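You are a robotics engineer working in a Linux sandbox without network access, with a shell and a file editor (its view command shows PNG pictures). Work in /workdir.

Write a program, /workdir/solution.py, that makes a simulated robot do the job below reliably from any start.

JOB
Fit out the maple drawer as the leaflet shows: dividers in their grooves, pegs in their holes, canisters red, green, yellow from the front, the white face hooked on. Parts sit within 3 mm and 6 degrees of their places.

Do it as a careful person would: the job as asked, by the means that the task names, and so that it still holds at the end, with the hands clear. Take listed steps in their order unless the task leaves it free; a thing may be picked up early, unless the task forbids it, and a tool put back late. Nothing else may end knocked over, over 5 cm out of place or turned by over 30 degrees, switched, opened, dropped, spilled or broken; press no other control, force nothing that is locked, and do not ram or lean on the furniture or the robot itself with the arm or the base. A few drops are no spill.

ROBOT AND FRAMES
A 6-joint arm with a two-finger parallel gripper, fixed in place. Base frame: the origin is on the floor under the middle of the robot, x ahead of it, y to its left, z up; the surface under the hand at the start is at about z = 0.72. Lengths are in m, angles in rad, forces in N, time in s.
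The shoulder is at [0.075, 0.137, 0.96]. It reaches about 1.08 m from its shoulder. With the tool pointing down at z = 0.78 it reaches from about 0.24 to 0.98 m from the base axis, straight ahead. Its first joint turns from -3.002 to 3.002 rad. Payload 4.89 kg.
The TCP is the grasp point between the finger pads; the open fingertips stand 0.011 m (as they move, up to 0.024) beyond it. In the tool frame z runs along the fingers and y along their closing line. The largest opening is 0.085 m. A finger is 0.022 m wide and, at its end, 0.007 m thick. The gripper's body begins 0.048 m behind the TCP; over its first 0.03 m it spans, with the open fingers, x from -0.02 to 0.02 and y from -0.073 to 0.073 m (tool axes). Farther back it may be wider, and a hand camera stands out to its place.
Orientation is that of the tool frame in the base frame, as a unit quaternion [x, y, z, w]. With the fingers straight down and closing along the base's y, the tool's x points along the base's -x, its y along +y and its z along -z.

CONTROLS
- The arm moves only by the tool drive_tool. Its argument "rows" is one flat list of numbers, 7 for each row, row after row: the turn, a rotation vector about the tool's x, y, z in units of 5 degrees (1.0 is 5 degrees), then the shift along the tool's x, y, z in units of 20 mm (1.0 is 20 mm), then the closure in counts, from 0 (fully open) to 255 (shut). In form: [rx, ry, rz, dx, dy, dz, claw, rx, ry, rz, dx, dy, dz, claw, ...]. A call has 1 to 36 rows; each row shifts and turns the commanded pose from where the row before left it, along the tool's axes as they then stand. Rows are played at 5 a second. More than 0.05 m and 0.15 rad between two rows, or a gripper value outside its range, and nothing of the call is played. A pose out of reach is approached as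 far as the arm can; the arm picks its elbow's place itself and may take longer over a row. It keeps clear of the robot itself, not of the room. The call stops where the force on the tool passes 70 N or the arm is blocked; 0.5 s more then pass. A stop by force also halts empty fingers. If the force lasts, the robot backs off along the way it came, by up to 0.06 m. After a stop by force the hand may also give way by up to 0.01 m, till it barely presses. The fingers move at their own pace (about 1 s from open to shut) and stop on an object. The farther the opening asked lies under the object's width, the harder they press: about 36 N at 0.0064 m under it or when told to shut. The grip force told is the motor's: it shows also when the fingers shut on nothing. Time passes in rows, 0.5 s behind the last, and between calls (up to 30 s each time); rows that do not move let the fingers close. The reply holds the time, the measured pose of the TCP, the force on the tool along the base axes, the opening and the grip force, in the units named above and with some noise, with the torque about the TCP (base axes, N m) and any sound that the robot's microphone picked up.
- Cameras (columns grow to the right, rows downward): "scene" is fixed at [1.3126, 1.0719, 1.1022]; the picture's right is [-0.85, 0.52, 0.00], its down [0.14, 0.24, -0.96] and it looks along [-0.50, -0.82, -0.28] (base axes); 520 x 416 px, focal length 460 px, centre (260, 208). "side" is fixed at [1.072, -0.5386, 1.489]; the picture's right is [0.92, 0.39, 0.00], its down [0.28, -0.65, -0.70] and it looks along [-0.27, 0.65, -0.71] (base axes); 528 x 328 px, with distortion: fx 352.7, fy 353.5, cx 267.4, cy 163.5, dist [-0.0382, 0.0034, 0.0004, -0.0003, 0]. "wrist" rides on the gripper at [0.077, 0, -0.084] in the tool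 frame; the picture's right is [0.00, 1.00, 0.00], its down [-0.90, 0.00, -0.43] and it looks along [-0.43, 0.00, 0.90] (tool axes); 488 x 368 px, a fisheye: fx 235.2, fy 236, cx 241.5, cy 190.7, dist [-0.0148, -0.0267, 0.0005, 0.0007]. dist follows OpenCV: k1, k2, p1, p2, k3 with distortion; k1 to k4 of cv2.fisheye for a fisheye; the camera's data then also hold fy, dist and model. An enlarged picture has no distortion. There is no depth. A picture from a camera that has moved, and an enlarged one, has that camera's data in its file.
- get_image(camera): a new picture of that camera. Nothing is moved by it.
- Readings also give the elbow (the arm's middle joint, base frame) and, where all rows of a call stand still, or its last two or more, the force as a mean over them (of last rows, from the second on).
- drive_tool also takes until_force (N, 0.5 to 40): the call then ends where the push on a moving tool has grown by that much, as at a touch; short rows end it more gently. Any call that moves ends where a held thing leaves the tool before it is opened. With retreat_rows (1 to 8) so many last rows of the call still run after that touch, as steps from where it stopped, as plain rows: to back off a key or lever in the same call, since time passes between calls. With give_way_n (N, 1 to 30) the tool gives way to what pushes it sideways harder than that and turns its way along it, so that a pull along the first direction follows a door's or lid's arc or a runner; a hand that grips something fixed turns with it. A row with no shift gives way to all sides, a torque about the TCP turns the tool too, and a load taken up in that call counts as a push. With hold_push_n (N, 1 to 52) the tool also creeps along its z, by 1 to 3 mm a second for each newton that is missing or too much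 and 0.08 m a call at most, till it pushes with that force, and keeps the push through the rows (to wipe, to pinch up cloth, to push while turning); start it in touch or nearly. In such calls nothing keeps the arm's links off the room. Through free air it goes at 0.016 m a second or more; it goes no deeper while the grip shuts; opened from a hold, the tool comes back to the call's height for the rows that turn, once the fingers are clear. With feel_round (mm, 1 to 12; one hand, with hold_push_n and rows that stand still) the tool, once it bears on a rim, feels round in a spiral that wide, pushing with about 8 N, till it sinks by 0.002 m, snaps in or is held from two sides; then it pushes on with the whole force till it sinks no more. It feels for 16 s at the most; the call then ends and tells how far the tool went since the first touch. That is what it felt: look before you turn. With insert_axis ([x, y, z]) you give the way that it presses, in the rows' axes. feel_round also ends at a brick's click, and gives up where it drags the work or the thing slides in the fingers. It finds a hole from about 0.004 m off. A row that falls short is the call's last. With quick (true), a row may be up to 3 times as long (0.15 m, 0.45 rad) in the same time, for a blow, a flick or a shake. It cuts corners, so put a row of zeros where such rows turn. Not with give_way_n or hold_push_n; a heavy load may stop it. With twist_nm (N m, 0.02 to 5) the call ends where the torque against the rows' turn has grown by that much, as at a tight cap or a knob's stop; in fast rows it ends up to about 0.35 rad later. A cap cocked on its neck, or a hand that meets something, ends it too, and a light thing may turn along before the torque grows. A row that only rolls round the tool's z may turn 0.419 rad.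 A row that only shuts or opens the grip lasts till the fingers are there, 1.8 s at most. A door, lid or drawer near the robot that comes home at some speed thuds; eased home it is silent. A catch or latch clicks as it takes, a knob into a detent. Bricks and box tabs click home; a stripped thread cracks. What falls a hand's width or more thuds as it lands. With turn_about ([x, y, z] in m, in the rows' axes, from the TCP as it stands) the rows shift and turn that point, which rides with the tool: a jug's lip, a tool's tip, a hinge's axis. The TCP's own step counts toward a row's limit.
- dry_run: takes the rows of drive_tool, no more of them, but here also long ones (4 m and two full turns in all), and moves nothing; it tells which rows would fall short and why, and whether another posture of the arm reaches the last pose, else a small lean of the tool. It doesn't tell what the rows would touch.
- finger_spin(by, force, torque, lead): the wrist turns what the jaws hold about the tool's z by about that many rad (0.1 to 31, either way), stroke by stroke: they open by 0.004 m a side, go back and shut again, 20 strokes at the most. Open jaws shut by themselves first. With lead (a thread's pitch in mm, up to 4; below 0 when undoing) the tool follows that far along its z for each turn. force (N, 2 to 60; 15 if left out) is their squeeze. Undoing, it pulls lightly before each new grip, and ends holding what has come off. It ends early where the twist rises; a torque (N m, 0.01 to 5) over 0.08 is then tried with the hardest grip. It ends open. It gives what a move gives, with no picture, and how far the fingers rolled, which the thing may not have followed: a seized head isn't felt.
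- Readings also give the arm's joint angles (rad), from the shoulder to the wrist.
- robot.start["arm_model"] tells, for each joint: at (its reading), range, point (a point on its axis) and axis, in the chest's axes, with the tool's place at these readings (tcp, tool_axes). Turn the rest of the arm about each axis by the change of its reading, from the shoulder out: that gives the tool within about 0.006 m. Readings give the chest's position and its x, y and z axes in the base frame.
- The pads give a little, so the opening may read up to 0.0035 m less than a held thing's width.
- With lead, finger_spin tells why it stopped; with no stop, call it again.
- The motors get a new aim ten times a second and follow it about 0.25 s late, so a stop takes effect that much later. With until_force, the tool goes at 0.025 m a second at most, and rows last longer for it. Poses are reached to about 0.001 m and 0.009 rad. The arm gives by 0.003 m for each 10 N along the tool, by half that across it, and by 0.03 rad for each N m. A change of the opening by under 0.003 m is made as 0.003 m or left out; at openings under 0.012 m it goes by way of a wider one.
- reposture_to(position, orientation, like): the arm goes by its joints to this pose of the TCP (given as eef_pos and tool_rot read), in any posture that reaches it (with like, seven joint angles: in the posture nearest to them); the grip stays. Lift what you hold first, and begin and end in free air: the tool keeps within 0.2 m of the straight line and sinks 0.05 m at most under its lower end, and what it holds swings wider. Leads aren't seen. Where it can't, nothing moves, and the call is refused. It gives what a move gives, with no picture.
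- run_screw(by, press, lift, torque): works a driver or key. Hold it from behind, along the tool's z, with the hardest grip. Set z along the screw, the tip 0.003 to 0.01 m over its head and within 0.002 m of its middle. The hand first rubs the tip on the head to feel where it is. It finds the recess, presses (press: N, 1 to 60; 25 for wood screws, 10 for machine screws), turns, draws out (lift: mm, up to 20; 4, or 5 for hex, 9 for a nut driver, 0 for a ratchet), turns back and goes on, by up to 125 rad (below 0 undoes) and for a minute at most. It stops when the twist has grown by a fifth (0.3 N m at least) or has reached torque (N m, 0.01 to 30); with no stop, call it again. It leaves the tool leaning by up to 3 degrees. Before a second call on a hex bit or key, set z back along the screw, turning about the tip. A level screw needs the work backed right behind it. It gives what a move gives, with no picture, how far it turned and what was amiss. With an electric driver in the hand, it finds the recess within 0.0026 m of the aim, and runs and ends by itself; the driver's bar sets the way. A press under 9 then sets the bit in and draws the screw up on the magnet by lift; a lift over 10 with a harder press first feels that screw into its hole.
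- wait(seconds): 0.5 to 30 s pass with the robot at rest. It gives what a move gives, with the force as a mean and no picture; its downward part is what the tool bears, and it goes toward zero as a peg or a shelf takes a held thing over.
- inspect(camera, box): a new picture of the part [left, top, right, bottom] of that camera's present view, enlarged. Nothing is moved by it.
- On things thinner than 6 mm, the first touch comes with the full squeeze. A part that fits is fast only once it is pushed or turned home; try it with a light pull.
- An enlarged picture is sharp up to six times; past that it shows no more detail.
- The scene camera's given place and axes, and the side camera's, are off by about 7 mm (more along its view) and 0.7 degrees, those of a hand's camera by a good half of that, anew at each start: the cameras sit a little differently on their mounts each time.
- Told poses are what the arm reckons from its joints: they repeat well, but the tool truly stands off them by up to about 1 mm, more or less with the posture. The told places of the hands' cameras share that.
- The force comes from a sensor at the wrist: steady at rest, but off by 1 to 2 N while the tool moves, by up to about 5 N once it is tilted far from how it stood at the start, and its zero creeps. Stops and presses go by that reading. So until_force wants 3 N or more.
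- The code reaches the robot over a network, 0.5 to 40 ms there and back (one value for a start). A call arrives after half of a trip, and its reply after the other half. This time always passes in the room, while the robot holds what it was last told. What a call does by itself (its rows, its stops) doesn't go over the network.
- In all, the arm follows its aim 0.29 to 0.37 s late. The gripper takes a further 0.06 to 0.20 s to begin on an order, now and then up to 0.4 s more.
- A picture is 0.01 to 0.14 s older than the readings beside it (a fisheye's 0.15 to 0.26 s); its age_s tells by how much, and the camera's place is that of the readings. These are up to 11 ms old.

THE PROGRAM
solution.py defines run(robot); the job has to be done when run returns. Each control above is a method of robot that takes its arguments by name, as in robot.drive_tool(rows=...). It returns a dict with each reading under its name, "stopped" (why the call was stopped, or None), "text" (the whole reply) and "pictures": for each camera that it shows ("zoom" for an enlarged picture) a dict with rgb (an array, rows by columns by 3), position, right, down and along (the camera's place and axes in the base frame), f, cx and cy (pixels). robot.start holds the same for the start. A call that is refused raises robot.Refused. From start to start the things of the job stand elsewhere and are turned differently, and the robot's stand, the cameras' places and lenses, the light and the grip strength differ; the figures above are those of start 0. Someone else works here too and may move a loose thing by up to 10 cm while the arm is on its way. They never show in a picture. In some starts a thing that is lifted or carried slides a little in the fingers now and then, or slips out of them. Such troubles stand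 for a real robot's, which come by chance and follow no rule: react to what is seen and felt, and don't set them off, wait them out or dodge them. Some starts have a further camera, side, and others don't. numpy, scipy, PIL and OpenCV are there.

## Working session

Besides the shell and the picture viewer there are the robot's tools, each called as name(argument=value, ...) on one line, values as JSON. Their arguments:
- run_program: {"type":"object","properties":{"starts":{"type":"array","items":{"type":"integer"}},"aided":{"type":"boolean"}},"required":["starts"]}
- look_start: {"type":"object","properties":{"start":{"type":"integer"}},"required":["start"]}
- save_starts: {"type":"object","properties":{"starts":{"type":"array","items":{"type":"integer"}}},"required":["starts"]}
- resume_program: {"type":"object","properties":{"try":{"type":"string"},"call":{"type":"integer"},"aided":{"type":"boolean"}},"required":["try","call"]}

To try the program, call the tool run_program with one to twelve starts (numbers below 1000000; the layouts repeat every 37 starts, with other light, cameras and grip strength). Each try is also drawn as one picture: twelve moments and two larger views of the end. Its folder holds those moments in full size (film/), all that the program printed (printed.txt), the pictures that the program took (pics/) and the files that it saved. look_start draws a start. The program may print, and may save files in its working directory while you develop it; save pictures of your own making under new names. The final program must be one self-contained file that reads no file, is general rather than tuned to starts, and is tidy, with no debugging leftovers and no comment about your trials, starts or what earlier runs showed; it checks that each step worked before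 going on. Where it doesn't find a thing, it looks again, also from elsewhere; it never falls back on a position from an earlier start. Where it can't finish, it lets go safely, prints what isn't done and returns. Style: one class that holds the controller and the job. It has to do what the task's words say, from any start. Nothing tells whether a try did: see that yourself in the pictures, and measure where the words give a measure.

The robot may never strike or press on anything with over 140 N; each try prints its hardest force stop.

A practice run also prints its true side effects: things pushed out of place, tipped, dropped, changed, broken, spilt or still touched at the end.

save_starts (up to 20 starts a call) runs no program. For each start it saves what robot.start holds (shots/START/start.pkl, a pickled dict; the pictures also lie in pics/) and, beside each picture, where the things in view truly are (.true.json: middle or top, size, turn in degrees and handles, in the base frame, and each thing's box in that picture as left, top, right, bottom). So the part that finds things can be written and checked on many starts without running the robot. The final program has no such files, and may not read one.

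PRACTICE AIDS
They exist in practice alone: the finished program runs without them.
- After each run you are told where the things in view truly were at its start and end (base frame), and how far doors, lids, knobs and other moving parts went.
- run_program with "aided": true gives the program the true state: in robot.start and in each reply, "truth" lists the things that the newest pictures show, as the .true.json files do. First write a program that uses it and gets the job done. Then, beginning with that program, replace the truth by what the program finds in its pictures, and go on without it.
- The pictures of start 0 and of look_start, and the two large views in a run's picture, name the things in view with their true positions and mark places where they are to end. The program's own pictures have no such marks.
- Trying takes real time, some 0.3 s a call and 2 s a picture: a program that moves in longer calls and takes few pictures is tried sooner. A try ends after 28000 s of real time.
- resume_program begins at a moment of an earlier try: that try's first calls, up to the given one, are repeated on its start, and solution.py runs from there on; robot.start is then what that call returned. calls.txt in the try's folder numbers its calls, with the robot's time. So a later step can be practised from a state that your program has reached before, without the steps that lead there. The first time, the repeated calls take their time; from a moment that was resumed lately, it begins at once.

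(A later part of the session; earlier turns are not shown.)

```bash
cd /workdir && cat src/b_class.py | sed -n 460,900p
```

```text
    def find_leaflet(self, view):
        """Tells whether the leaflet shows clearly in this picture, and notes its likeliest pose."""
        options, spread = [], (10, 10, 0.3, 0.05, 0.05, 3)
        for _, pose in scan(view, self.leaflet_model, self.leaflet, 150, 25):
            pose = fit([view], self.leaflet_model, pose, spread, reaches=(8, 4)).pose
            pose = slide([view], self.leaflet_model, pose, 1, 90)
            options.append(fit([view], self.leaflet_model, pose, spread, reaches=(8, 4, 2)))
        best = max(options, key=lambda found: found.quality)
        if best.quality > 0.25:
            self.leaflet = levelled(best.pose)
        return best.quality > 0.5

    def search_leaflet(self):
        self.aim_fingers(85)
        for x, y in ((220, 0), (270, 70), (240, -70)):
            self.travel(self.within_reach(self.leaflet @ frame(x, y, 520, pitch=20) @ DOWN))
            if self.find_leaflet(self.look_at_leaflet()):
                return
        raise RuntimeError("the leaflet was not found")

    # ------------------------------------------------------ finding the parts

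    def search(self, model, around, reach, turns, judge):
        """Looks for a thing near a pose, from one place after another, till judge accepts a find."""
        for distance, yaw, x, y in ((330, 0, 0, 0), (280, 50, 30, 60), (280, -50, -30, -60), (420, 0, -80, 0)):
            self.view_from(carried(around, (x, y, 60)), distance, self.bearing(around) + yaw)
            view = self.look_round(around, reach + 60, reach + 60, 0)
            found = judge(view, scan(view, model, around, reach, turns))
            if found is not None:
                return found
        return None

    def find_in_holder(self, part):
        """Finds the rack or the block by the parts that still stand in it."""
        parts = [other for other in self.parts if other.kind == part.kind and other.slot is not None]
        box = (x0, y0, _), (x1, y1, top) = self.HOLDER_BOXES[part.kind][0]
        edges = rectangle(x0, x1, y0, y1, top) if part.kind == "peg" else []
        model = joined([(other.model, other.slot) for other in parts], *edges)
        around = self.holders.get(part.kind, self.drawer @ frame(40 if part.kind == "divider" else -150, -350))
        pose = self.search(model, around, 130, 90, lambda _, found: found[0][1] if found[0][0] > 0.25 else None)
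        if pose is None:
            raise RuntimeError(f"the {part.name} was not found")
        self.holders[part.kind] = pose
        self.ground += list(carried(pose, corners(box)))
        for other in parts:
            other.pose = pose @ other.slot

    def measure(self, view, part, pose):
        """Fits a part that stands or lies about at that pose."""
        blockers, pivot = self.blockers(part), frame(*carried(pose, middle_of(part.model)))
        spread = (5, 5, 0.2, 0.05, 0.05, 0 if part.kind == "peg" and abs(pose[2, 2]) > 0.99 else 4)
        if part.kind in ("divider", "face"):
            pose = fit([view], part.model, pose, spread, (3, 1.5), blockers, pivot).pose
            pose = slide([view], part.model, pose, 0, 20, blockers)
        return fit([view], part.model, pose, spread, (3, 2, 1, 0.5), blockers, pivot)

    def find_loose(self, part):
        """Finds a canister or the face, and notes where the others of them stand."""
        def best_in(view, thing, found):
            if found[0][0] < 0.2:
                return None
            fits = [(score, self.measure(view, thing, pose)) for score, pose in found]
            score, best = max(fits, key=lambda item: item[0] * item[1].quality)
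            if best.quality < 0.45:
                return None
            return max((best.pose, best.pose @ frame(yaw=180)),
                       key=lambda pose: telltales_shown([view], thing.model, pose, self.blockers(thing)))

        def stand(thing):
            return shifted(around, z=6 if thing is self.face else 0)

        def judge(view, found):
            for other in self.canisters + [self.face]:
                if other is not part and not other.done:
                    pose = best_in(view, other, scan(view, other.model, stand(other), 230, 90))
                    if pose is not None:
                        self.note(other, pose)
            if found[0][0] < 0.2:
                return None
            near = self.look_round(found[0][1], part.size[0] / 2 + 25, part.size[1] / 2 + 35, part.size[2])
            return best_in(near, part, scan(near, part.model, found[0][1], 25, 90))

        around = self.drawer @ frame(-40, 330)
        pose = self.search(part.model, stand(part), 230, 90, judge)
        if pose is None:
            raise RuntimeError(f"the {part.name} was not found")
        self.note(part, pose)

    def note(self, part, pose):
        part.pose = levelled(pose)
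        self.ground.append(pose[:3, 3])
        if part is self.face:
            self.holders["face"] = part.pose

    def surroundings(self, part, wide=False):
        """What lies round a part that has strayed: plain surfaces, and things that may have its colour."""
        low, high = self.known_table()
        table = self.TABLE_BOX if wide else ((*low, -100), (*high, 0))
        plain, others = self.fixtures() + [(table, frame(z=TABLE))], self.loose_things(part) + self.leaflet_obstacles()
        if part is self.face:
            # It can cover its rest, and would then be taken for that.
            rest = self.HOLDER_BOXES["face"][0]
            return [solid for solid in plain if solid[0] is not rest], others + [(rest, self.holders["face"])]
        return plain, others

    def find_strayed(self, part):
        """Finds a part that fell, moved or didn't go in, however it lies."""
        part.fell = True
        self.rise(max(TABLE + 170 - self.aim[2, 3], 0))
        last, before = part.trail[-1][:2, 3], part.trail[-2:][0][:2, 3]
        back = (before - last) * min(1, 60 / (np.linalg.norm(before - last) + 1))
        seen = []
        for wide, middle in product((False, True), (last + back, before, self.drawer[:2, 3], part.trail[0][:2, 3])):
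            if all(wide != other or np.linalg.norm(middle - place) > 90 for other, place in seen):
                seen.append((wide, middle))
                reach, around = 240 if wide else 170, frame(*middle, TABLE)
                look = partial(self.look_round, around, reach, reach, 70)
                views = self.views_round((*middle, TABLE + 30), reach + 130, look)
                guesses = part.trail[-2:] + [self.drawer @ part.place]
                found = hunt(views, part.model, middle, reach + 30, *self.surroundings(part, wide), guesses)
                if found[0][0] > 0.02 and self.study(part, found[0][1]):
                    return
        raise RuntimeError(f"the {part.name} was not found")

    def study(self, part, pose):
        """Looks from close by at what may be a part. Tells whether it is, and notes how it lies."""
        middle, (plain, others) = carried(pose, middle_of(part.model)), self.surroundings(part, wide=True)
        part.pose = pose
        try:
            views = self.views_round(middle, 170 + 0.4 * max(part.size), lambda: self.look_at(part, pose, 35))
        finally:
            part.pose = None
        score, pose = hunt(views, part.model, middle, 30, plain, others, [pose])[0]
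        found = right_way_up(views, part.model, pose, as_blockers(plain + others))
        if score < 0.03 or found.quality < 0.4:
            return False
        sought, pose = part, found.pose
        if part in self.dividers[:3]:
            part, pose = self.tell_apart(part, views, pose, as_blockers(plain + others))
        if part.kind == "peg":
            pose = pose @ frame(yaw=np.degrees(np.arctan2(pose[2, 1], pose[2, 0])))
        if part is not sought:
            part.trail += [pose, pose]
        part.pose, part.slot = pose, None
        part.done = self.is_in_place(part)
        return part is sought

    def tell_apart(self, sought, views, pose, blockers):
        """Which of the long dividers it is that was found at a pose, and how that one lies."""
        notched = self.dividers[0]
        shown, notches_up = max(((telltales_shown(views, notched.model, flipped, blockers), flipped)
                                 for flipped in (pose, pose @ frame(z=45, roll=180))), key=lambda item: item[0])
        if sought is notched and shown < 0.25:
            return min(self.dividers[1:3], key=lambda other: other.pose is not None), pose
        if not notched.done and shown > 0.35:
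            return notched, notches_up
        return sought, pose

    def is_in_place(self, part):
        offsets = [inv(self.drawer @ part.place) @ part.pose @ twin for twin in part.twins]
        return any(np.linalg.norm(offset[:3, 3]) < 2 and offset[2, 2] > 0.998
                   and (part.kind == "peg" or abs(heading(offset)) < 4) for offset in offsets)

    def lose(self, part):
        """Forgets where a part is, keeping that as a clue."""
        part.trail.append(part.pose)
        part.pose = None

    def locate(self, part):
        if not self.has_strayed(part):
            try:
                return self.find_loose(part) if part.slot is None else self.find_in_holder(part)
            except RuntimeError:
                if not part.trail:
                    raise
        return self.find_strayed(part)

    # ------------------------------------------------------- taking them up

    @staticmethod
    def has_strayed(part):
        return len(part.trail) > 1

    def grips(self, part, pose):
        """Ways to hold a part for putting it in."""
        def tilted(x, z, tilt):
            return grip_at(x - 12 * np.sin(np.radians(tilt)), z, tilt)

        length, width, top = part.size
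        if part.kind == "peg":
            return [hold(2 * rise, grip_at(0, top - 3 + rise), opening) for rise in (0, 7, 13) for opening in (32, 24)]
        if part.kind == "canister":
            return [hold(abs(tilt), tilted(0, top + 0.5 + abs(tilt) / 5, tilt), 72)
                    for tilt in (0, 10, -10, 20, -20, 30, -30)]
        if part is self.face:
            offsets, found = (0,), [hold(tilt, tilted(0, top + tilt / 5, tilt), 40) for tilt in (0, 5, 10)]
        else:
            offsets = (-22,) if length < 200 else (0, -14) if len(part.model.telltales) else (0, -15, -30)
            found = [hold(tilt + (2 * rise - x) / 8, tilted(x, top - 4 + rise + tilt / 4, tilt), 20)
                     for x, tilt, rise in product(offsets, (0, 5, 10, 15), (0, 5, 10, 14, 17))]
        if self.has_strayed(part):
            # A board that lies or leans is taken askew by its top edge, and turns into line as the fingers shut.
            for x, tilt, lean, below in product(offsets, (0, 10), (10, 20, 28, 35), (8, 18, 28.5, 37, 45)):
                found += [hold(30 + (lean / 13) ** 2 - x / 8 + abs(below - 28.5) / 4 + tilt,
                               tilted(x, top + 7.5, tilt), width + 8 + 2 * below * np.sin(np.radians(lean)),
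                               frame(z=top - below, roll=roll) @ frame(z=below - top)) for roll in (lean, -lean)]
        return found

    def pinches(self, part, pose):
        """Ways to get hold of a canister that stands too far off to be gripped for putting it in."""
        away = self.bearing(pose) - heading(pose)
        return [hold(abs(askew) + inset + turn / 9 + 2 * rise,
                     grip_at(-inset, part.size[2] - 9 + rise, tilt, side) @ frame(yaw=turn), 85, frame(yaw=askew))
                for side, askew in product((0, 90), range(-24, 25, 6))
                if np.cos(np.radians(side + askew - away)) > 0.5
                for tilt, inset, turn, rise in product((15, 25, 35, 39, 43, 47, 51, 56), (0, 8, 15), (0, 180), (0, 6))]

    def holds(self, part, pose, rest):
        """Any ways to get hold of a part, however it lies, in which it can be left at rest."""
        middle, half = middle_of(part.model), np.ptp(part.model.cloud, axis=0) / 2
        core, least = half - (1 if part.ledge is not None else 5), 20 if part.kind == "peg" else 32
        around = [(box, inv(pose) @ where) for box, where in self.obstacles(but=part)
                  if clearances(carried(pose, [middle]), [(box, where)])[0] < 130 + half.max()]
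        around.append((self.TABLE_BOX, inv(rest)))
        own = [(box, frame()) for box in (part.body, *part.model.boxes)]
        yaws = (0, 10, 20) if part.kind == "peg" else (0, 90, 180, 270)
        sides = [frame(*middle, yaw=yaw) for yaw in yaws] + [frame(z=part.size[2] / 2, roll=roll) for roll in (90, -90)]
        pitches = [frame(pitch=pitch) for pitch in range(0, 360, 15)]
        for side in sides:
            width = self.width_of(part, side)
            turns = [turn for turn in side @ pitches if max(slant(pose @ turn), slant(rest @ turn)) < 68]
            if width > 70 or not turns:
                continue
            tip = fingertip(width)
            pads = np.array(lattice((-10, 10, 21), (0, 0, 1), (tip - 36, tip, 37)))
            deepest = [turn @ frame(share * across, 0, min(deep + 4, 20) - tip)
                       for turn in turns for across, _, deep in [half @ abs(turn[:3, :3])]
                       for share in (0, 0.2, -0.2, 0.45, -0.45, 0.7, -0.7)]
            for spare in (14, 7):
                wide = hand_beads(width + spare)
                for grasp in backed_off(deepest, [(np.r_[wide, hand_beads(width)], around), (wide, own)]):
                    touch = carried(grasp, pads) - middle
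                    touch = touch[(abs(touch) <= core).all(1)]
                    if len(touch) >= least:
                        steep = max(slant(pose @ grasp), slant(rest @ grasp))
                        cost = steep / 4 + 1200 / len(touch) + np.linalg.norm(touch.mean(0)) / 4 - spare / 2
                        yield hold(cost, grasp, width + spare)

    def choose(self, part, grips, rest=None):
        """The cheapest of the grips that leaves room where the part is taken, and at its place or at a rest."""
        options, obstacles, body, best = [], self.obstacles(but=part), box_beads(part.body), None
        for pose in (part.pose @ twin for twin in part.twins):
            for option in grips(part, pose):
                tool = pose @ option.grip
                roll = abs((heading(tool @ DOWN) - self.bearing(tool) + 190) % 360 - 180)
                whim = 6 * self.random.random() * max(self.setbacks - 1, 0)
                option.cost += slant(tool) / 3 + (roll / 55) ** 3 + whim
                option.pose, option.rest = pose, rest
                options += [option] * (slant(tool) < 72)
        sunk, loose, refusals = min(gap(moved_beads(part.pose, body), obstacles), 0) - 2, self.loose_things(part), []
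        for option in sorted(options, key=lambda option: option.cost):
            if best and option.cost > best.cost:
                break
            hand, tool = hand_beads(option.opening), option.pose @ option.grip
            poses = [tool, shifted(tool, z=16), *between(tool, hover_over(tool), 3)]
            shutting = np.linspace(option.opening, self.width_of(part, option.grasp), 5)[1:]
            if (any(self.room(pose, hand, obstacles) < 2 for pose in poses)
                    or any(gap(moved_beads(tool, hand_beads(round(width))), loose) < -1 for width in shutting)
                    or gap(moved_beads(shifted(tool, z=part.lift) @ inv(option.grasp), body), obstacles) < sunk):
                continue
            option.cost += max(0, 35 - gap(arm_beads(self.base, tool), self.leaflet_obstacles())) / 2
            if best and option.cost >= best.cost or sum(apart(option.grasp, one)[1] < 5 for one in refusals) > 1:
                continue
            if rest is None:
                best = option if self.placing(part, option.grasp) else best
            elif next(self.spots(part, option.pose, option.grasp, rest), None) is None:
                refusals.append(option.grasp)
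            else:
                best = option
        return best

    def way_to_take(self, part):
        """A grip by which a part can be put in, or else left where it is handier; None if there is none."""
        ways, standing = [(self.grips, None)], part.kind == "canister" and part.pose[2, 2] > 0.99
        if standing:
            ways.append((self.pinches, frame()))
        if self.has_strayed(part) or not standing:
            ways += [(partial(self.holds, rest=rest), rest) for rest in self.rests(part)]
        return next(filter(None, (self.choose(part, *way) for way in ways)), None)

    def is_hidden(self, part):
        """Whether most of a part lies behind other things, seen from where the camera is."""
        eye, points = (self.tool @ self.mount)[:3, 3], carried(part.pose, box_beads(part.body)[:, :3])
        behind = [hidden(carried(inv(where), eye), carried(inv(where), points), np.array([box], float))
                  for box, where in self.things(but=part)]
        return np.any(behind, axis=0).mean() > 0.8

    def check_place(self, part):
        """Looks at a part from close by. Tells how far off it was thought to be, or None if it isn't there."""
        before, upright = part.pose, part.pose[2, 2] > 0.99
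        if self.is_hidden(part):
            return 0.0
        if upright:
            view = self.look_round(before, part.size[0] / 2 + 14, part.size[1] / 2 + 14, part.size[2])
            guesses = [scan(view, part.model, before, 12, 0 if part.kind == "peg" else 6, count=1)[0][1], before]
        else:
            view, guesses = self.look_at(part, before, 14), [before]
        found = max((self.measure(view, part, pose) for pose in guesses), key=lambda item: item.quality)
        if found.quality < (0.3 if self.has_strayed(part) else 0.5):
            self.lose(part)
            return None
        part.pose = found.pose
        distance, angle = apart(before, part.pose)
        return max(distance, 1.5 * angle)

    def take(self, part, choice):
        """Looks at a part from just above it and takes it, if it is where it was thought to be."""
        part.pose = choice.pose
        self.aim_fingers(choice.opening)
        self.travel(hover_over(part.pose @ choice.grip))
        offset = self.check_place(part)
        if offset is None or offset > 6:
            return
        skew = frame(y=-np.median(self.skews or [0]))
        tool = part.pose @ choice.grip @ skew
        above = hover_over(tool)
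        self.drive([above] + between(above, tool, 3)[:1])
        reached = self.drive([tool], pace=5, until_force=5)
        if not reached and apart(self.tool, tool)[0] < 3:
            reached = self.drive([self.aim @ frame(z=-1.5)], still=2)
        x, _, z = (inv(tool) @ self.tool)[:3, 3]
        width, widest = (self.width_of(part, grip) for grip in (choice.grasp, choice.grip))
        if reached:
            self.set_fingers(0)
        if not reached or not width - 3.5 < self.opening < widest + 4:
            self.set_fingers(choice.opening)
            self.drive([above])
            self.lose(part)
            raise RuntimeError(f"the fingers did not shut on the {part.name}")
        self.held, self.grasp, self.rest = part, choice.grasp @ skew @ frame(x, 0, z), choice.rest
        part.trail.append(part.pose)
        part.slot = None
        reachable = arm_beads(self.base, shifted(self.aim, z=part.lift)) is not None
        self.glide([shifted(self.aim, z=part.lift if reachable else 16)], pace=22)
        if self.opening > width + 3:
            self.grasp = choice.grip @ inv(choice.grasp) @ self.grasp

    @staticmethod
    def width_of(part, grasp):
        """How wide a part is between the fingers."""
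        across = abs(grasp[:3, 1])
        return 16.0 if part.kind == "peg" and across[2] < 0.5 else float(across @ part.size)

    def release_width(self, part, grasp):
        return min(self.width_of(part, grasp) + (33 if part.kind == "canister" else 16), 85)

    # ------------------------------------- what lies badly or is out of reach

    def rests(self, part):
        """Poses over the table that bring a part nearer to standing upright, the best first."""
        def lying(**turn):
            pose = frame(**turn) @ frame(z=-part.size[2] / 2)
            solid = [point for box in (part.body, *part.model.boxes) for point in corners(box)]
            return shifted(pose, z=-carried(pose, solid)[:, 2].min())

        if part.pose[2, 2] > 0.95:
            return [frame()]
        if part is self.face:
            return [frame(), lying(roll=130)]
        if part.kind == "divider":
            # One that lies flat can be taken by its top edge only where that juts out, as on the drawer's rim.
            return [frame(), shifted(lying(roll=90), z=RIM), lying(roll=90), lying(roll=130)]
        return [frame(), lying(pitch=90), lying(roll=90)]

    def known_table(self):
        """Two corners of the table top as far as things have been seen to stand on it."""
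        return np.min(self.ground, 0)[:2] - 30, np.max(self.ground, 0)[:2] + 30

    def table_spots(self, part, here, grasp, rest):
        """Poses on the bare table. Those that are near, take little turning and have room round them come first."""
        low, high = self.known_table()
        cells = np.stack(np.meshgrid(*map(np.arange, low, high - (50, 0), (5, 5)), [TABLE + 3], indexing="ij"), -1)
        waiting = [(np.add(other.body, [[-45], [45]]), other.pose) for other in self.parts
                   if other is not part and not other.done and other.pose is not None and self.has_strayed(other)]
        space = clearances(cells.reshape(-1, 3), self.things(but=part) + self.leaflet_obstacles() + waiting)
        space, centres = np.pad(space.reshape(cells.shape[:2]), 1), cells[::4, ::4].reshape(-1, 3)[:, :2]
        radii = np.hypot(*(centres - self.base[:2]).T)
        centres = centres[(radii > 430) & (radii < 885)]
        swings = np.degrees(np.arctan2(*(centres - self.base[:2]).T[::-1])) - self.bearing(here)
        outline = lattice(*((low, high, int((high - low) / 25) + 2) for low, high in zip(*part.body)))
        options, unturned = [], heading(here @ grasp) - heading(rest @ grasp)
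        for turn in range(-180, 180, 20):
            points = centres[:, None] + carried(frame(yaw=unturned + turn) @ rest, outline)[:, :2]
            rows, columns = np.clip(((points - low) / 5).round().astype(int) + 1, 0, np.subtract(space.shape, 1)).T
            room = space[rows, columns].min(0)
            costs = np.hypot(*(centres - here[:2, 3]).T) + 1.5 * abs(turn - swings / 2) + 4 * np.maximum(60 - room, 0)
            options += [(cost, *centre, unturned + turn) for cost, centre in zip(costs[room > 22], centres[room > 22])]
        options.sort()
        for index in np.unique((np.linspace(0, 1, 200, endpoint=False) ** 3 * len(options)).astype(int))[:len(options)]:
            _, x, y, yaw = options[index]
            yield frame(x, y, TABLE, yaw) @ rest

    def spots(self, part, here, grasp, rest):
        """Poses in which a part that is held so can be left at rest and taken again, the best first."""
        if rest[2, 3] > RIM and part.kind == "divider":
            found = [self.drawer @ frame(yaw=yaw) @ frame(x, -156) @ rest for yaw in (0, 180) for x in (0, -30, 30)]
        else:
            found = self.table_spots(part, here, grasp, rest)
        obstacles, hand = self.obstacles(but=part), hand_beads(self.release_width(part, grasp))
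        lean = twist(np.r_[0, 0, part.size[2], 0.6 * np.cross((0, 0, 1), rest[2, :3])])
        for spot in found:
            again = [shifted(spot @ lean @ grip_at(0, 0, yaw=yaw), z=15) for yaw in (0, 180)]
            tools = spot @ grasp, hover_over(spot @ grasp), shifted(spot @ grasp, z=70)
            if (all(self.room(tool, hand, obstacles) > 1 for tool in tools)
                    and (rest[2, 2] < -0.5 or any(self.room(tool, hand_beads(85), obstacles) > 4 for tool in again))):
                yield spot

    def set_down(self, part, rest):
        """Leaves the held part at rest, or else back where it was taken, or else on what is right under it."""
        here = self.pose_of(part)
        for spot in [*islice(self.spots(part, here, self.grasp, rest), 12), part.pose]:
            path = self.route(self.aim, shifted(spot @ self.grasp, z=self.sag()))
            if path:
                self.glide(path)
                break
        else:
            spot = shifted(here, z=TABLE - carried(here, corners(part.body))[:, 2].min())
        self.drive([shifted(spot @ self.grasp, z=-3)], pace=3, until_force=4)
        as_meant = path and self.pose_of(part)[2, 3] < spot[2, 3] + 15
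        pose = spot if path else self.pose_of(part)
        self.let_go(part, pose, hover_over(self.aim), self.release_width(part, self.grasp))
        if not as_meant or abs(spot[2, :3]).max() < 0.99:
            self.lose(part)

    def would_help(self, part, *changes):
        """Whether there would be a way to take a part with these (part, pose) changes."""
        before = [(other, other.pose) for other, _ in changes]
        for other, pose in changes:
            other.pose = pose
        choice = self.way_to_take(part)
```

```bash
cd /workdir && cat src/b_class.py | sed -n 900,1320p
```

```text
        choice = self.way_to_take(part)
        for other, pose in before:
            other.pose = pose
        return choice is not None

    def drags(self, part):
        """Poses of the shut fingers on top of a part, each with a shift that both are free to make, the least first."""
        obstacles, hand, (low, high) = self.obstacles(but=part), hand_beads(0), self.known_table()
        solid = np.concatenate([moved_beads(part.pose, box_beads(box)) for box in (part.body, *part.model.boxes)])
        middle, tools = carried(part.pose, middle_of(part.model)), []
        length_way = max(part.size) * part.pose[:2, np.argmax(part.size)]
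        for spot in (middle[:2] + share * length_way for share in (0, 0.3, -0.3)):
            top = solid[np.hypot(*(solid[:, :2] - spot).T) < 12, 2].max()
            tools += [frame(*spot, top, toward, lean) @ frame(z=25, yaw=self.bearing(part.pose) - toward + yaw) @ DOWN
                      for lean in (0, 15, 28, 40) for toward in range(0, 360 if lean else 1, 45)
                      for yaw in (0, 30, -30, 60, -60, 90, -90, 135, -135)]
        tools = [tool for tool in tools if min(self.room(shifted(tool, z=z), hand, obstacles) for z in (0, 25)) > 2]
        sunk = min(gap(solid, obstacles), 0) - 1.5
        ways = [frame(yaw=heading(self.drawer) + angle)[:2, 0] for angle in range(0, 360, 15)]
        for length in (15, 35, 70, 110, 150):
            steps = np.linspace(0, length, length // 7 + 2)
            ways = [way for way in ways if (low < middle[:2] + length * way).all()
                    and (middle[:2] + length * way < high - (60, 20)).all()
                    and all(gap(solid + (*step * way, 0, 0), obstacles) > sunk for step in steps)]
            for way in sorted(ways, key=lambda way: self.random.random())[:8]:
                tool = next((tool for tool in tools if all(self.room(shifted(tool, *step * way), hand, obstacles) > 2
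                                                           for step in steps[::-2])), None)
                if tool is not None:
                    yield tool, length * way

    def drag(self, part, tool, shift):
        """Draws a part along under the shut fingers, following it down if it sinks."""
        self.aim_fingers(0)
        self.travel(shifted(tool, z=25))
        self.lose(part)
        free, count, lowest = self.force, int(np.linalg.norm(shift) / 20) + 1, max(tool[2, 3] - 24, TABLE + 24)
        for step in range(1, count + 1):
            if not self.pressed(free):
                self.drive([shifted(self.aim, z=lowest - self.aim[2, 3])], pace=3, until_force=3)
                self.drive([shifted(self.aim, z=-2.5)], still=2)
            if not self.drive([shifted(self.aim, *shift / count)], pace=5, still=2, until_force=15):
                break
        part.trail.append(shifted(part.trail[-1], *shift * step / count))
        self.glide([shifted(self.aim, z=25)], pace=12)

    def make_room(self, part):
        """For a part that there is no way to take: moves it, a part that waits next to it, or the leaflet."""
        body = moved_beads(part.pose, box_beads(part.body))
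        gaps = [(gap(body, [(other.body, other.pose)]), other) for other in self.parts
                if other is not part and not other.done and other.pose is not None]
        near = [other for distance, other in sorted(gaps, key=lambda item: item[0]) if distance < 60]
        if near and self.has_strayed(part) and self.would_help(part, *((other, None) for other in near)):
            for other in near:
                choice = self.choose(other, self.grips, None if other.model is part.model else frame())
                if choice:
                    return self.take(other, choice)
        drags = list(self.drags(part)) if self.has_strayed(part) else []
        for tool, shift in drags:
            if self.would_help(part, (part, shifted(part.pose, *shift))):
                return self.drag(part, tool, shift)
        aside = self.leaflet_aside(part)
        if aside is not None:
            return self.move_leaflet(aside)
        if not drags:
            raise RuntimeError(f"there is no way to grip the {part.name}")
        return self.drag(part, *drags[self.random.integers(len(drags))])

    def leaflet_path(self, goal):
        """The leaflet's way to a place: back, along the table, and forward. None if something is in it."""
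        back = min(self.leaflet[0, 3], goal[0, 3])
        path = [shifted(pose, x=back - pose[0, 3]) for pose in (self.leaflet, goal)] + [goal]
        stand, things = box_beads(((-96, -210, 0), (98, 210, 6))), self.things()
        needed = min(14.0, gap(moved_beads(self.leaflet, stand), things) - 2,
                     gap(moved_beads(self.leaflet_home, stand), things) - 2)
        steps = [step for one, other in zip([self.leaflet] + path, path) for step in between(one, other, 8)]
        return path if all(gap(moved_beads(step, stand), things) > needed for step in steps) else None

    def leaflet_aside(self, part):
        """The nearest place for the leaflet that leaves the arm room to take the part, if there is one."""
        def helps(pose):
            self.leaflet = pose
            choice, self.leaflet = self.way_to_take(part), here
            return choice is not None

        here = self.leaflet
        for along in range(160, 401, 40) if helps(shifted(here, z=2000)) else ():
            goals = (shifted(self.leaflet_home, -back, -along) for back in range(0, 121, 10))
            goal = next((goal for goal in goals if self.leaflet_path(goal)), None)
            if (goal is not None and goal[1, 3] < here[1, 3] - 25 and helps(shifted(goal, y=40))
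                    and self.leaflet_grip(self.leaflet_path(goal)) is not None):
                return goal
        return None

    def leaflet_grip(self, path):
        """A grip on the leaflet's top edge that the arm can follow along the path."""
        steps = [step for one, other in zip([self.leaflet] + path, path) for step in between(one, other, 6)]
        for lean, y, turn in product((0, 25, -25), (0, 60, 120, -60, 170), (90, -90)):
            grip = frame(-55, y, 263, pitch=-30.4) @ frame(z=-8, roll=lean) @ frame(yaw=turn) @ DOWN
            arms = [(arm_beads(self.base, step @ grip @ frame(z=-back)), step) for step in steps for back in (0, 60)]
            if all(arm is not None and gap(arm, [(box, step @ pose) for box, pose in self.LEAFLET_BOXES]) > 25
                   for arm, step in arms):
                return grip
        return None

    def move_leaflet(self, goal):
        """Carries the leaflet to that place, just off the table."""
        for _ in range(5):
            self.search_leaflet()
            distance, angle = apart(self.leaflet, goal)
            if distance < 20 and angle < 6:
                return
            path = self.leaflet_path(goal)
            grip = path and self.leaflet_grip(path)
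            if grip is None:
                break
            self.aim_fingers(50)
            self.travel(self.leaflet @ grip @ frame(z=-60))
            self.drive([self.leaflet @ grip @ frame(z=-42)])
            if self.drive([self.leaflet @ grip], pace=5, until_force=4):
                self.set_fingers(0)
                lifted = [shifted(pose, z=4) @ grip for pose in [self.leaflet] + path]
                self.drive(lifted + [goal @ grip], pace=14, still=1)
                self.leaflet = levelled(self.tool @ inv(grip))
            self.set_fingers(50)
            self.drive([self.aim @ frame(z=-60)], pace=20)
        raise RuntimeError("the leaflet could not be moved")

    # ------------------------------------------------------- putting them in

    def stages(self, part):
        """Heights over its place at which a part has to pass something, highest first."""
        if part.kind == "divider":
            return (RIM - FLOOR,) if part.size[0] > 200 else (RIM - FLOOR, 45, 22.5)
        return {"peg": (11,), "canister": (RIM - FLOOR - 4, 42), "face": (19,)}[part.kind]

    def over_place(self, part, way, height, out=0.0):
        """A part's pose at a height over its place. way is a turn, and a lean about the front rim."""
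        turn, lean = way
        hinge = frame(106, 0, RIM, pitch=-lean) @ frame(out - 106, 0, height - RIM)
        return self.drawer @ hinge @ part.place @ frame(yaw=turn)

    def release_height(self, part, grip):
        """How high over its place the face is let go, so that the fingers stay off the rim."""
        if part is not self.face:
            return 0.0
        tips = carried(part.place @ grip, [(x, 0, 24) for x in (-11, 11)])
        return max(RIM + 2 - tips[:, 2].min(), 0.0)

    def placing(self, part, grip):
        """The way in which a part that is held so can be put in, if there is one."""
        turns = {"peg": (0, 90, -90), "canister": (0, 180)}.get(part.kind, (0,))
        ways = [(turn, lean) for lean in (range(0, 13, 2) if part is self.face else (0,)) for turn in turns]
        ways.sort(key=lambda way: (way[1], (self.over_place(part, way, 0) @ grip)[0, 0]))
        obstacles, hand = self.obstacles(but=part), hand_beads(part.size[1] + 8)
        needed = -2 if self.held else 0
        for way in ways:
            out = 11 * (part is self.face)
            places = ((self.release_height(part, grip), 0), (self.stages(part)[0] + 14, out),
                      (RIM - part.place[2, 3] + 16, out))
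            if all(self.room(self.over_place(part, way, *place) @ grip, hand, obstacles) > needed for place in places):
                return way
        return None

    def round_the_back(self, goal):
        """Stops that keep a peg from passing over the compartments, which are too narrow for the fingers."""
        (x, y, _), end = carried(inv(self.drawer), self.aim[:3, 3]), inv(self.drawer) @ goal
        if self.held.kind != "peg" or y > 40 or abs(x) < 112 and y > -162:
            return []
        places = [(-150, -200)] * bool(x > -130) + [(-150, end[1, 3])]
        return [self.drawer @ shifted(end, *(place - end[:2, 3])) for place in places]

    def level(self, part):
        """Presses the held part on the rim, which sets it level and tells how deep it is held."""
        self.travel(shifted(self.drawer @ part.ledge @ self.grasp, z=self.sag() + 5))
        self.track_drawer()
        stand, free = self.drawer @ part.ledge, self.force
        if not self.drive([stand @ self.grasp @ frame(z=-15)], pace=5, until_force=4):
            sunk = self.pose_of(part)[2, 3] - stand[2, 3]
            if sunk > 55:
                self.rest = frame()
                self.glide([shifted(self.aim, z=15)])
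                raise RuntimeError(f"the {part.name} has swung down in the fingers")
            # It hangs down by its longer end, which is drawn back up by wiping along the rim.
            self.press(8, 5, shifted(self.aim, *stand[:3, 0] * np.clip(self.grasp[0, 3] / 10, -1, 1) * sunk))
        self.press(13, 14)
        held, pads = self.pose_of(part), frame(*self.grasp[:3, 3])
        grasp = pads @ frame(pitch=-np.degrees(np.arcsin(held[2, 0]))) @ inv(pads) @ self.grasp
        height = (self.tool @ inv(grasp))[2, 3] - stand[2, 3] + 0.5
        bore = self.force[2] - free[2] > 6 and -12 < height < 30
        if bore:
            self.grasp = shifted(grasp, z=height)
        slack = self.grasp[2, 3] - part.size[2]
        if bore and slack > 8:
            self.grip_deeper(part, slack)
            bore = False
        self.glide([shifted(self.aim, z=20)])
        return bore

    def grip_deeper(self, part, depth):
        """Takes a new hold of a part that stands on the rim, the fingers staying close round it."""
        self.aim, self.held = self.tool, None
        self.set_fingers(part.size[1] + 6)
        self.drive([shifted(self.aim, z=-depth)], pace=5)
        self.set_fingers(0)
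        self.held, self.grasp = part, shifted(self.grasp, z=-depth)

    def sight(self, part):
        """Looks at the held part and at the drawer, to tell how they stand to each other."""
        length, width, top = part.size
        held = self.pose_of(part)
        if part.ledge is not None:
            end = max(-length / 2 - 10, -137)
            points = corners(((end, -18, top), (self.grasp[0, 3], 18, top))) + [(end, 0, 0)]
        else:
            points = corners(((-length / 2 - 14, -width / 2 - 14, -8), (length / 2, width / 2 + 14, top)))
        view = self.look(carried(held, points))
        before = view.tool @ inv(self.grasp)
        if part.ledge is not None:
            spread, pads = (3, 0.5, 0.02, 0.01, 0.01, 0.02), before @ frame(*self.grasp[:3, 3])
            pose = fit([view], part.model, before, spread, reaches=(2, 1), pivot=pads).pose
            pose = slide([view], part.model, pose, 0, 9)
        else:
            spread, pads = (0.7, 0.3, 4, 0.03, 2, 0 if part.kind == "peg" else 0.05), view.tool
            pose = slide([view], part.model, before @ frame(z=-8), 2, 12)
        found = fit([view], part.model, pose, spread, reaches=(2, 1, 0.5, 0.5), pivot=pads)
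        if found.quality > 0.3:
            self.grasp = inv(found.pose) @ view.tool
            if part.kind == "divider":
                self.skews.append(-self.grasp[1, 3])
        self.track_drawer()

    def pressed(self, free):
        """Whether the held part bears on something, against the readings in free air."""
        return self.force[2] - free[2] > 2.0

    def wiggle(self, pose, radius):
        """Circles outward round a pose, sinking a little, and comes back to the middle."""
        angles = np.arange(1, 8 * int(np.ceil(radius / 0.7)) + 1) * np.pi / 4
        shares = angles / angles[-1]
        sizes = np.minimum(radius, 0.6 + radius * shares)
        path = [shifted(pose, *step) for step in zip(sizes * np.cos(angles), sizes * np.sin(angles), -2 * shares)]
        self.drive(path + [shifted(pose, z=-2)], still=3)

    def put_in(self, part):
        """Lowers the held part into its place and lets go. Tells whether it went as deep as it should."""
        out = 8.0 if part is self.face else 0.0
        hover = self.stages(part)[0] + {"divider": 6, "peg": 6, "canister": 9, "face": 12}[part.kind]
        clear = max(hover, RIM - part.place[2, 3] + 14)

        def tool_at(height, out=0.0):
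            return self.over_place(part, way, height, out) @ self.grasp

        for attempt in range(5):
            if part.ledge is not None and not self.level(part):
                continue
            way = self.placing(part, self.grasp)
            if way is None:
                break
            # A divider's end shows best beyond the rim, against the table.
            above = self.over_place(part, way, clear, out) @ frame(-34 * (part.kind == "divider")) @ self.grasp
            free = self.force
            self.travel(above, self.round_the_back(above))
            if part.ledge is not None and self.pressed(free):
                self.glide([shifted(self.aim, z=20)])
                continue
            self.sight(part)
            self.glide([tool_at(clear, out), tool_at(hover, out)])
            if clear > hover + 20:
                self.sight(part)
            if out:
                self.drive([tool_at(hover - 3)], pace=3, still=3)
            if self.pass_stages(part, tool_at, 1.4 + 0.5 * attempt):
                lowest = self.release_height(part, self.grasp)
                self.drive([tool_at(lowest - (0 if out else 3))], pace=5, still=2, until_force=14)
                short = self.tool[2, 3] - tool_at(lowest)[2, 3]
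                if short < min(self.stages(part)[-1] / 2.5, 10):
                    self.let_go(part, self.over_place(part, (way[0], 0), 0), tool_at(max(hover, 45)))
                    return abs(short) < 2
            self.glide([tool_at(hover), tool_at(clear + 10, out)], pace=12)
        self.rest = frame()
        raise RuntimeError(f"the {part.name} did not go in")

    def pass_stages(self, part, tool_at, radius):
        """Goes a little past each narrow place, and feels for the way where the part bears on an edge."""
        free = self.force
        # A long divider that bears on one end tips in the fingers with too little force to be felt.
        unfelt = part in self.dividers[:3]
        for height in self.stages(part):
            self.drive([tool_at(height + 2.5), tool_at(height - 3)], pace=7, still=0 if unfelt else 3)
            if unfelt or self.pressed(free):
                self.wiggle(tool_at(height - 3), radius)
                if self.pressed(free):
                    return False
        return True

    def let_go(self, part, pose, above, opening=None):
        self.held, part.pose = None, pose
        part.trail.append(pose)
        self.set_fingers(opening or self.opening + 9)
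        self.glide([above], pace=30)

    def feel_height(self, part):
        """Presses on a part with the shut fingers. Tells how far it stands above its place."""
        top = (-22 if part in self.dividers[3:] else 0, 0, part.size[2])
        tips = grip_at(top[0], top[2] - 3)
        way = self.placing(part, tips)
        if way is None:
            raise RuntimeError(f"the {part.name} can't be felt")
        touch = rigid(carried(self.drawer @ part.place, top), (self.over_place(part, way, 0) @ tips)[:3, :3])
        self.aim_fingers(0)
        self.travel(touch @ frame(z=-48))
        self.press(8, 14)
        height = carried(self.tool, (0, 0, 24))[2] - touch[2, 3]
        self.glide([touch @ frame(z=-48)])
        return height

    def settle_face(self):
        """Eases the face to and fro till its hooks are down in their notches. Tells whether they are."""
        for reach in (4.5, -6.5, 9.0, None):
            height, above = self.feel_height(self.face), self.aim
            if height < 2.5 or reach is None:
                return abs(height) < 2.5
            self.set_fingers(self.face.size[1] + 14)
            self.glide([above @ frame(z=34.5 - max(height - 6, 0))], pace=8)
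            self.set_fingers(0)
            rest = shifted(self.aim, z=-4)
            self.drive([rest @ frame(share * reach) for share in (0, 1, -1, 0)], pace=1.2, still=2, until_force=18)
            self.set_fingers(self.face.size[1] + 14)
            self.glide([above])

    # ------------------------------------------------------------- the job

    def shows_in_place(self, part):
        """Whether a picture from here shows the part where it was put."""
        view = self.look_round(part.pose, part.size[0] / 2 + 12, part.size[1] / 2 + 12, part.size[2])
        spread = (1.5, 1.5, 0.3, 0.05, 0.05, 0 if part.kind == "peg" else 1.5)
        found = fit([view], part.model, part.pose, spread, reaches=(3, 1.5, 0.7, 0.5), blockers=self.blockers(part))
        distance, angle = apart(found.pose, part.pose)
        return found.quality > 0.4 and distance < 3 and angle < 5

    def is_seated(self, part, went_deep):
        """Checks a part that was just put in: by sight, and by touch where that leaves a doubt."""
        if part is self.face:
            return self.settle_face()
        if self.shows_in_place(part) and (went_deep or part.kind == "canister"):
            return True
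        return part.kind != "canister" and abs(self.feel_height(part)) < 2

    def look_over(self, part):
        """Checks that a part is still where it was put."""
        self.view_from(carried(part.pose, (0, 0, part.size[2])), 170, heading(self.drawer), 5)
        part.done = self.shows_in_place(part)
        if not part.done:
            self.lose(part)

    def work_on(self, part):
        """Takes the next step that a part needs, which may be with another that is in its way."""
        held, lost = self.held, [other for other in self.parts if other.pose is None and other.trail]
        if self.leaflet_home is None:
            self.survey()
        elif held and self.rest is not None:
            self.set_down(held, self.rest)
        elif held:
            held.done = self.is_seated(held, self.put_in(held))
            if not held.done:
                self.lose(held)
        elif part.done:
            self.look_over(part)
        elif lost or part.pose is None:
            self.locate(lost[0] if lost else part)
        elif choice := self.way_to_take(part):
            self.take(part, choice)
        else:
            self.make_room(part)

    def fit_part(self, part):
        self.setbacks = 0
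        for _ in range(60):
            try:
                self.work_on(part)
            except (RuntimeError, ValueError, self.robot.Refused) as trouble:
                print(f"{part.name}: {trouble}")
                self.setbacks += 1
                if self.held and self.rest is None and self.setbacks % 3 == 0:
                    self.rest = frame()
            if part.done or self.setbacks > 6:
                break
        return part.done

    def complete(self, part):
        """Fits a part. If it fell, also mends what it may have knocked, and then tries again if need be."""
        earlier = [other for other in self.pegs + self.canisters if other.done]
        self.fit_part(part)
        if part.fell and not all(map(self.fit_part, earlier)):
            return False
        return part.done or self.fit_part(part)

    def tidy_up(self):
        if self.held:
            self.set_down(self.held, frame() if self.rest is None else self.rest)
        if self.leaflet_home is not None and apart(self.leaflet, self.leaflet_home)[0] > 20:
            self.move_leaflet(self.leaflet_home)

    def run(self):
        for part in self.parts:
            if not part.done and not self.complete(part):
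                break
        for step in (self.tidy_up, partial(self.rise, 100)):
            try:
                step()
            except RuntimeError as trouble:
                print(trouble)
        missing = [part.name for part in self.parts if not part.done]
        print("Not done: " + ", ".join(missing) if missing else "The drawer is fitted out.")


def run(robot):
    DrawerFitter(robot).run()
```

```bash
cd /workdir && cat t42.py; cat src/z_dev.py; cat planR.py; cat build.py
```

```text
from st import *
from ov import loadrun
from mont import mont
def tops(views,around,reach,step=0.5):
    axis=np.arange(-reach-10,reach+10.1,step); grid=carried(around,np.stack(np.broadcast_arrays(axis[None],axis[:,None],0),-1)); total=0; flats=[]
    for view in views:
        places=pixels(view,carried(inv(view.camera),grid))
        flat=cv2.GaussianBlur(sample(view.image,places),(0,0),1.0); flats.append(flat)
        tone=np.log(flat+6); n=int(10/step)
        at=lambda x,y:tone[n+round(y/step):len(axis)-n+round(y/step),n+round(x/step):len(axis)-n+round(x/step)]
        pink=lambda t:t[...,2]+t[...,0]-2*t[...,1]
        votes=[np.clip((pink(at(*i[:2]))-pink(at(*o[:2])))/0.08,-1,1) for i,o in zip(ring(0,0,0,5,16),ring(0,0,0,9,16))]
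        total=total+np.mean(votes,0)/len(views)
    r,c=np.unravel_index(total.argmax(),total.shape)
    return total,(np.array([c,r])*step-reach),flats
if __name__=='__main__':
  ims=[]
  for run,ns,k0 in (('035_start53',(634,636,638,640),616),('035_start53',(689,691,693,695),616),('035_start53',(626,628,630,632),616),('034_start53',(595,597,599,601),583)):
    LOG,PICS,view=loadrun(run); S=pickle.load(open(f'runs/{run}/states.pkl','rb')); j=state(run,min(k for k in S if k>k0))
    V={d['n']:d for e in LOG for d in e['views']}; vs=[view(V[n]) for n in ns]
    total,off,flats=tops(vs,j.drawer@frame(0,96,75),95)
    f=np.log(flats[1]+6); pk=f[...,2]+f[...,0]-2*f[...,1]
    ims+=[cv2.resize(cv2.cvtColor(np.uint8(np.clip(128+400*(pk-np.median(pk)),0,255))[20:-20,20:-20],cv2.COLOR_GRAY2BGR),(300,300)),cv2.resize(cv2.cvtColor(np.uint8(np.clip(total*255,0,255)),cv2.COLOR_GRAY2BGR),(300,300))]
    row=''
    for p in j.pegs:
        t,off,_=tops(vs,j.drawer@p.place@frame(z=66),30); row+=' %.2f/%.2f%s'%(t[57:64,57:64].max(),t.max(),off)
    print(ns[0],row)
  mont(ims,'view/a.png',4)


# ======== development hooks ========
import pickle, time, traceback, warnings; warnings.simplefilter('ignore')
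LOG = []; STATES = {}; RESUME = None
def _show(P):
    e = Rotation.from_matrix(P[:3, :3]).as_euler('ZYX', degrees=True); return '(%.2f %.2f %.2f|%.2f %.2f %.2f)' % (*P[:3, 3], *e)
def _slim(v):
    return {k: x for k, x in vars(v).items() if k != 'image'}
_fit = fit
def fit(views, model, pose, spread, *a, **k):
    k = {**dict(zip(('reaches', 'blockers', 'pivot'), a)), **k}
    r = _fit(views, model, pose, spread, **k)
    if QUIET: return r
    LOG.append(dict(kind='fit', views=[_slim(v) for v in views], model=vars(model), pose=pose, spread=spread, k=k, out=r.pose, quality=r.quality))
    if VERBOSE: print('    fit', model.colour, [v.n for v in views], 'q%.2f' % r.quality, _show(r.pose), 'd', _show(inv(pose) @ r.pose))
    return r
_scan = scan
def scan(view, model, around, reach, turns, count=3):
    r = _scan(view, model, around, reach, turns, count)
    LOG.append(dict(kind='scan', views=[_slim(view)], model=vars(model), pose=around, reach=reach, turns=turns, out=r[0][1], all=r))
    if VERBOSE: print('    scan', model.colour, view.n, [round(s, 2) for s, _ in r], _show(r[0][1]))
    return r
VERBOSE = True; QUIET = False
_hunt, _rwu = hunt, right_way_up
def hunt(views, model, *a):
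    global QUIET; QUIET = True; t = time.process_time(); r = _hunt(views, model, *a); QUIET = False
    LOG.append(dict(kind='hunt', views=[_slim(v) for v in views], model=vars(model), args=a, out=r[0][1], all=r, k={'blockers': as_blockers(a[2] + a[3])}))
    print('  hunt', [v.n for v in views], [round(s, 2) for s, _ in r[:4]], _show(r[0][1]), '%.0fs' % (time.process_time() - t)); return r
def right_way_up(views, model, pose, blockers):
    global QUIET; QUIET = True; r = _rwu(views, model, pose, blockers); QUIET = False
    LOG.append(dict(kind='flip', views=[_slim(v) for v in views], model=vars(model), pose=pose, out=r.pose, quality=r.quality, k={'blockers': blockers}))
    print('  flip q%.2f' % r.quality, _show(r.pose)); return r
class Spy:
    def __init__(s, robot): s.robot, s.start, s.Refused, s.n, s.t, s.truth = robot, robot.start, robot.Refused, 0, robot.start['time'], robot.start.get('truth')
    def __getattr__(s, name):
        def call(**k):
            r = getattr(s.robot, name)(**k); s.n += 1; s.t = r.get('time', s.t)
            if r.get('truth'): s.truth = r['truth']
            if name == 'inspect': s.pic = r['pictures']['zoom']
            elif 'eef_pos' in r:
                print('  #%d t%.1f %s%s' % (s.n, s.t, name if name != 'drive_tool' else '%dr' % (len(k['rows']) // 7), ''.join(' %s=%s' % i for i in k.items() if i[0] != 'rows')), np.round(np.array(r['eef_pos']) * 1000, 1), 'F', r.get('mean force', r['contact_force']), 'T', r['torque'], 'w%.1f' % (1000 * r['gripper_width']), (r['stopped'] or '')[:70], *[l for l in r['text'].split('\n') if 'sound' in l or 'heard' in l or 'felt' in l])
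            return r
        return call
def _wrap(name):
    f = getattr(DrawerFitter, name)
    def g(self, *a, **k):
        if name in ('fit_part', 'find_strayed', 'make_room'):
            STATES[self.robot.n] = pickle.dumps({k: v for k, v in vars(self).items() if k not in ('robot', 'play')}); print('STATE', self.robot.n)
        print('>', name, *[x.name for x in a if hasattr(x, 'name')], 't%.0f' % self.robot.t); r = f(self, *a, **k)
        if name in ('sight', 'level'): print('  grasp', _show(self.grasp @ DOWN), 'drawer', _show(self.drawer), r, 'held', _show(self.pose_of(self.held)))
        if name == 'sight' and self.robot.truth:
            t = min(self.robot.truth, key=lambda t: np.linalg.norm(1000 * np.array(t['centre']) - self.tool[:3, 3])); print('  TRUTH', t['name'], t['centre'], t['yaw'], t['tilt'], t['foot_top_z'])
        if name == 'survey': print('  drawer', _show(self.drawer), 'lens', _show(self.lens), 'leaflet', _show(self.leaflet), 'mount', _show(self.mount))
        if name in ('shows_in_place', 'check_place'): print('  =', r, 'q%.2f' % LOG[-1]['quality'], _show(inv(LOG[-1]['pose']) @ LOG[-1]['out']))
        if name == 'search_leaflet': print('  leaflet', _show(self.leaflet), [(t['centre'], t['yaw']) for t in self.robot.truth or [] if t['name'] == 'leaflet'])
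        if name == 'take': print('  took' if self.held else '  not taken', 'cost %.0f open %.0f slant %.0f' % (a[1].cost, a[1].opening, slant(a[1].pose @ a[1].grip)), 'grip', _show(a[1].grip @ DOWN), 'rest', a[1].rest is not None and _show(a[1].rest))
        if name == 'drag': print('  dragged', _show(a[1]), np.round(a[2]))
        if name == 'set_down': print('  left', _show(a[0].trail[-1]))
        if name in ('study', 'set_down') and self.robot.truth:
            P = a[0].pose if a[0].pose is not None else a[1] if name == 'study' else a[0].trail[-1]; c = carried(P, np.mean(a[0].body, 0))
            ts = [t for t in self.robot.truth if a[0].name.split()[-1] in t['name'] or a[0].kind in t['name']]; ts = [t for t in ts if 'block' not in t['name'] and 'rack' not in t['name'] and 'rest' not in t['name']]
            if ts:
                t = min(ts, key=lambda t: np.linalg.norm(1000 * np.array(t['centre']) - c))
                print('  CHECK', a[0].name, r, 'rel', np.round(carried(inv(self.drawer), c)), 'tilt %.0f' % np.degrees(np.arccos(np.clip(P[2, 2], -1, 1))), '|', t['name'], 'err', np.round(c - 1000 * np.array(t['centre']), 1), 'tilt', t['tilt'])
        return r
    setattr(DrawerFitter, name, g)
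for _n in ('survey', 'locate', 'take', 'put_in', 'sight', 'wiggle', 'level', 'fit_part', 'is_seated', 'let_go', 'make_room', 'drag', 'move_leaflet', 'find_strayed', 'study', 'set_down', 'settle_face', 'grip_deeper', 'search_drawer', 'search_leaflet', 'shows_in_place', 'check_place', 'look_over'):
    if hasattr(DrawerFitter, _n): _wrap(_n)
_look = DrawerFitter.look
PICS = {}
def _look2(self, *a, **k):
    v = _look(self, *a, **k); v.n = self.robot.n; PICS[v.n] = cv2.imencode('.png', self.robot.pic['rgb'])[1]; return v
DrawerFitter.look = _look2
def run(robot):
    import sys; out = sys.stdout; sys.stdout = open('dev.txt', 'w', buffering=1)
    spy = Spy(robot); t = time.time()
    if RESUME:
        job = DrawerFitter.__new__(DrawerFitter); vars(job).update(pickle.loads(__import__('zlib').decompress(__import__('base64').b64decode(RESUME[1])))); job.robot = spy; [vars(p).setdefault('fell', False) for p in job.parts]; spy.n = RESUME[0]; DrawerFitter.survey = lambda s: None
    else:
        job = DrawerFitter(spy); job.fisheye = {**job.fisheye, 'rgb': np.zeros_like(job.fisheye['rgb'][:, :, :1])}
    try:
        PLAN(job)
    except Exception:
        traceback.print_exc(file=__import__('sys').stdout); print('TRUTH', spy.truth)
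    pickle.dump((LOG, PICS), open('log.pkl', 'wb')); pickle.dump(STATES, open('states.pkl', 'wb'))
    sys.stdout.close(); sys.stdout = out; print(*[l[:110] for l in open('dev.txt') if l[0] not in ' >S' and not l.startswith('TRUTH')][-6:], sep='')
    print('END t%.0f real %.0f done' % (spy.t, time.time() - t), ''.join('x' if p.done else '-' for p in job.parts))
def PLAN(job):
    todo = [p for p in job.parts if not p.done]
    for p in todo[:2 if todo[0] is job.dividers[0] else 1]:
        if not p.done and not job.complete(p): break
import sys,pickle,zlib,base64
"""build.py [dev|planX.py] [RUN CALL]"""
src=open('/workdir/src/a_geometry.py').read()+open('/workdir/src/b_class.py').read()
if len(sys.argv)>1:
    src+=open('/workdir/src/z_dev.py').read()+('\ndef PLAN(job): job.run()\n' if sys.argv[1]=='dev' else '\n'+open(sys.argv[1]).read())
if len(sys.argv)>2:
    st=pickle.load(open(f'/workdir/runs/{sys.argv[2]}/states.pkl','rb'))[int(sys.argv[3])]
    src+='\nRESUME = (%s, %r)\n'%(sys.argv[3],base64.b64encode(zlib.compress(st)))
open('/workdir/solution.py','w').write(src); compile(src,'solution.py','exec')
```

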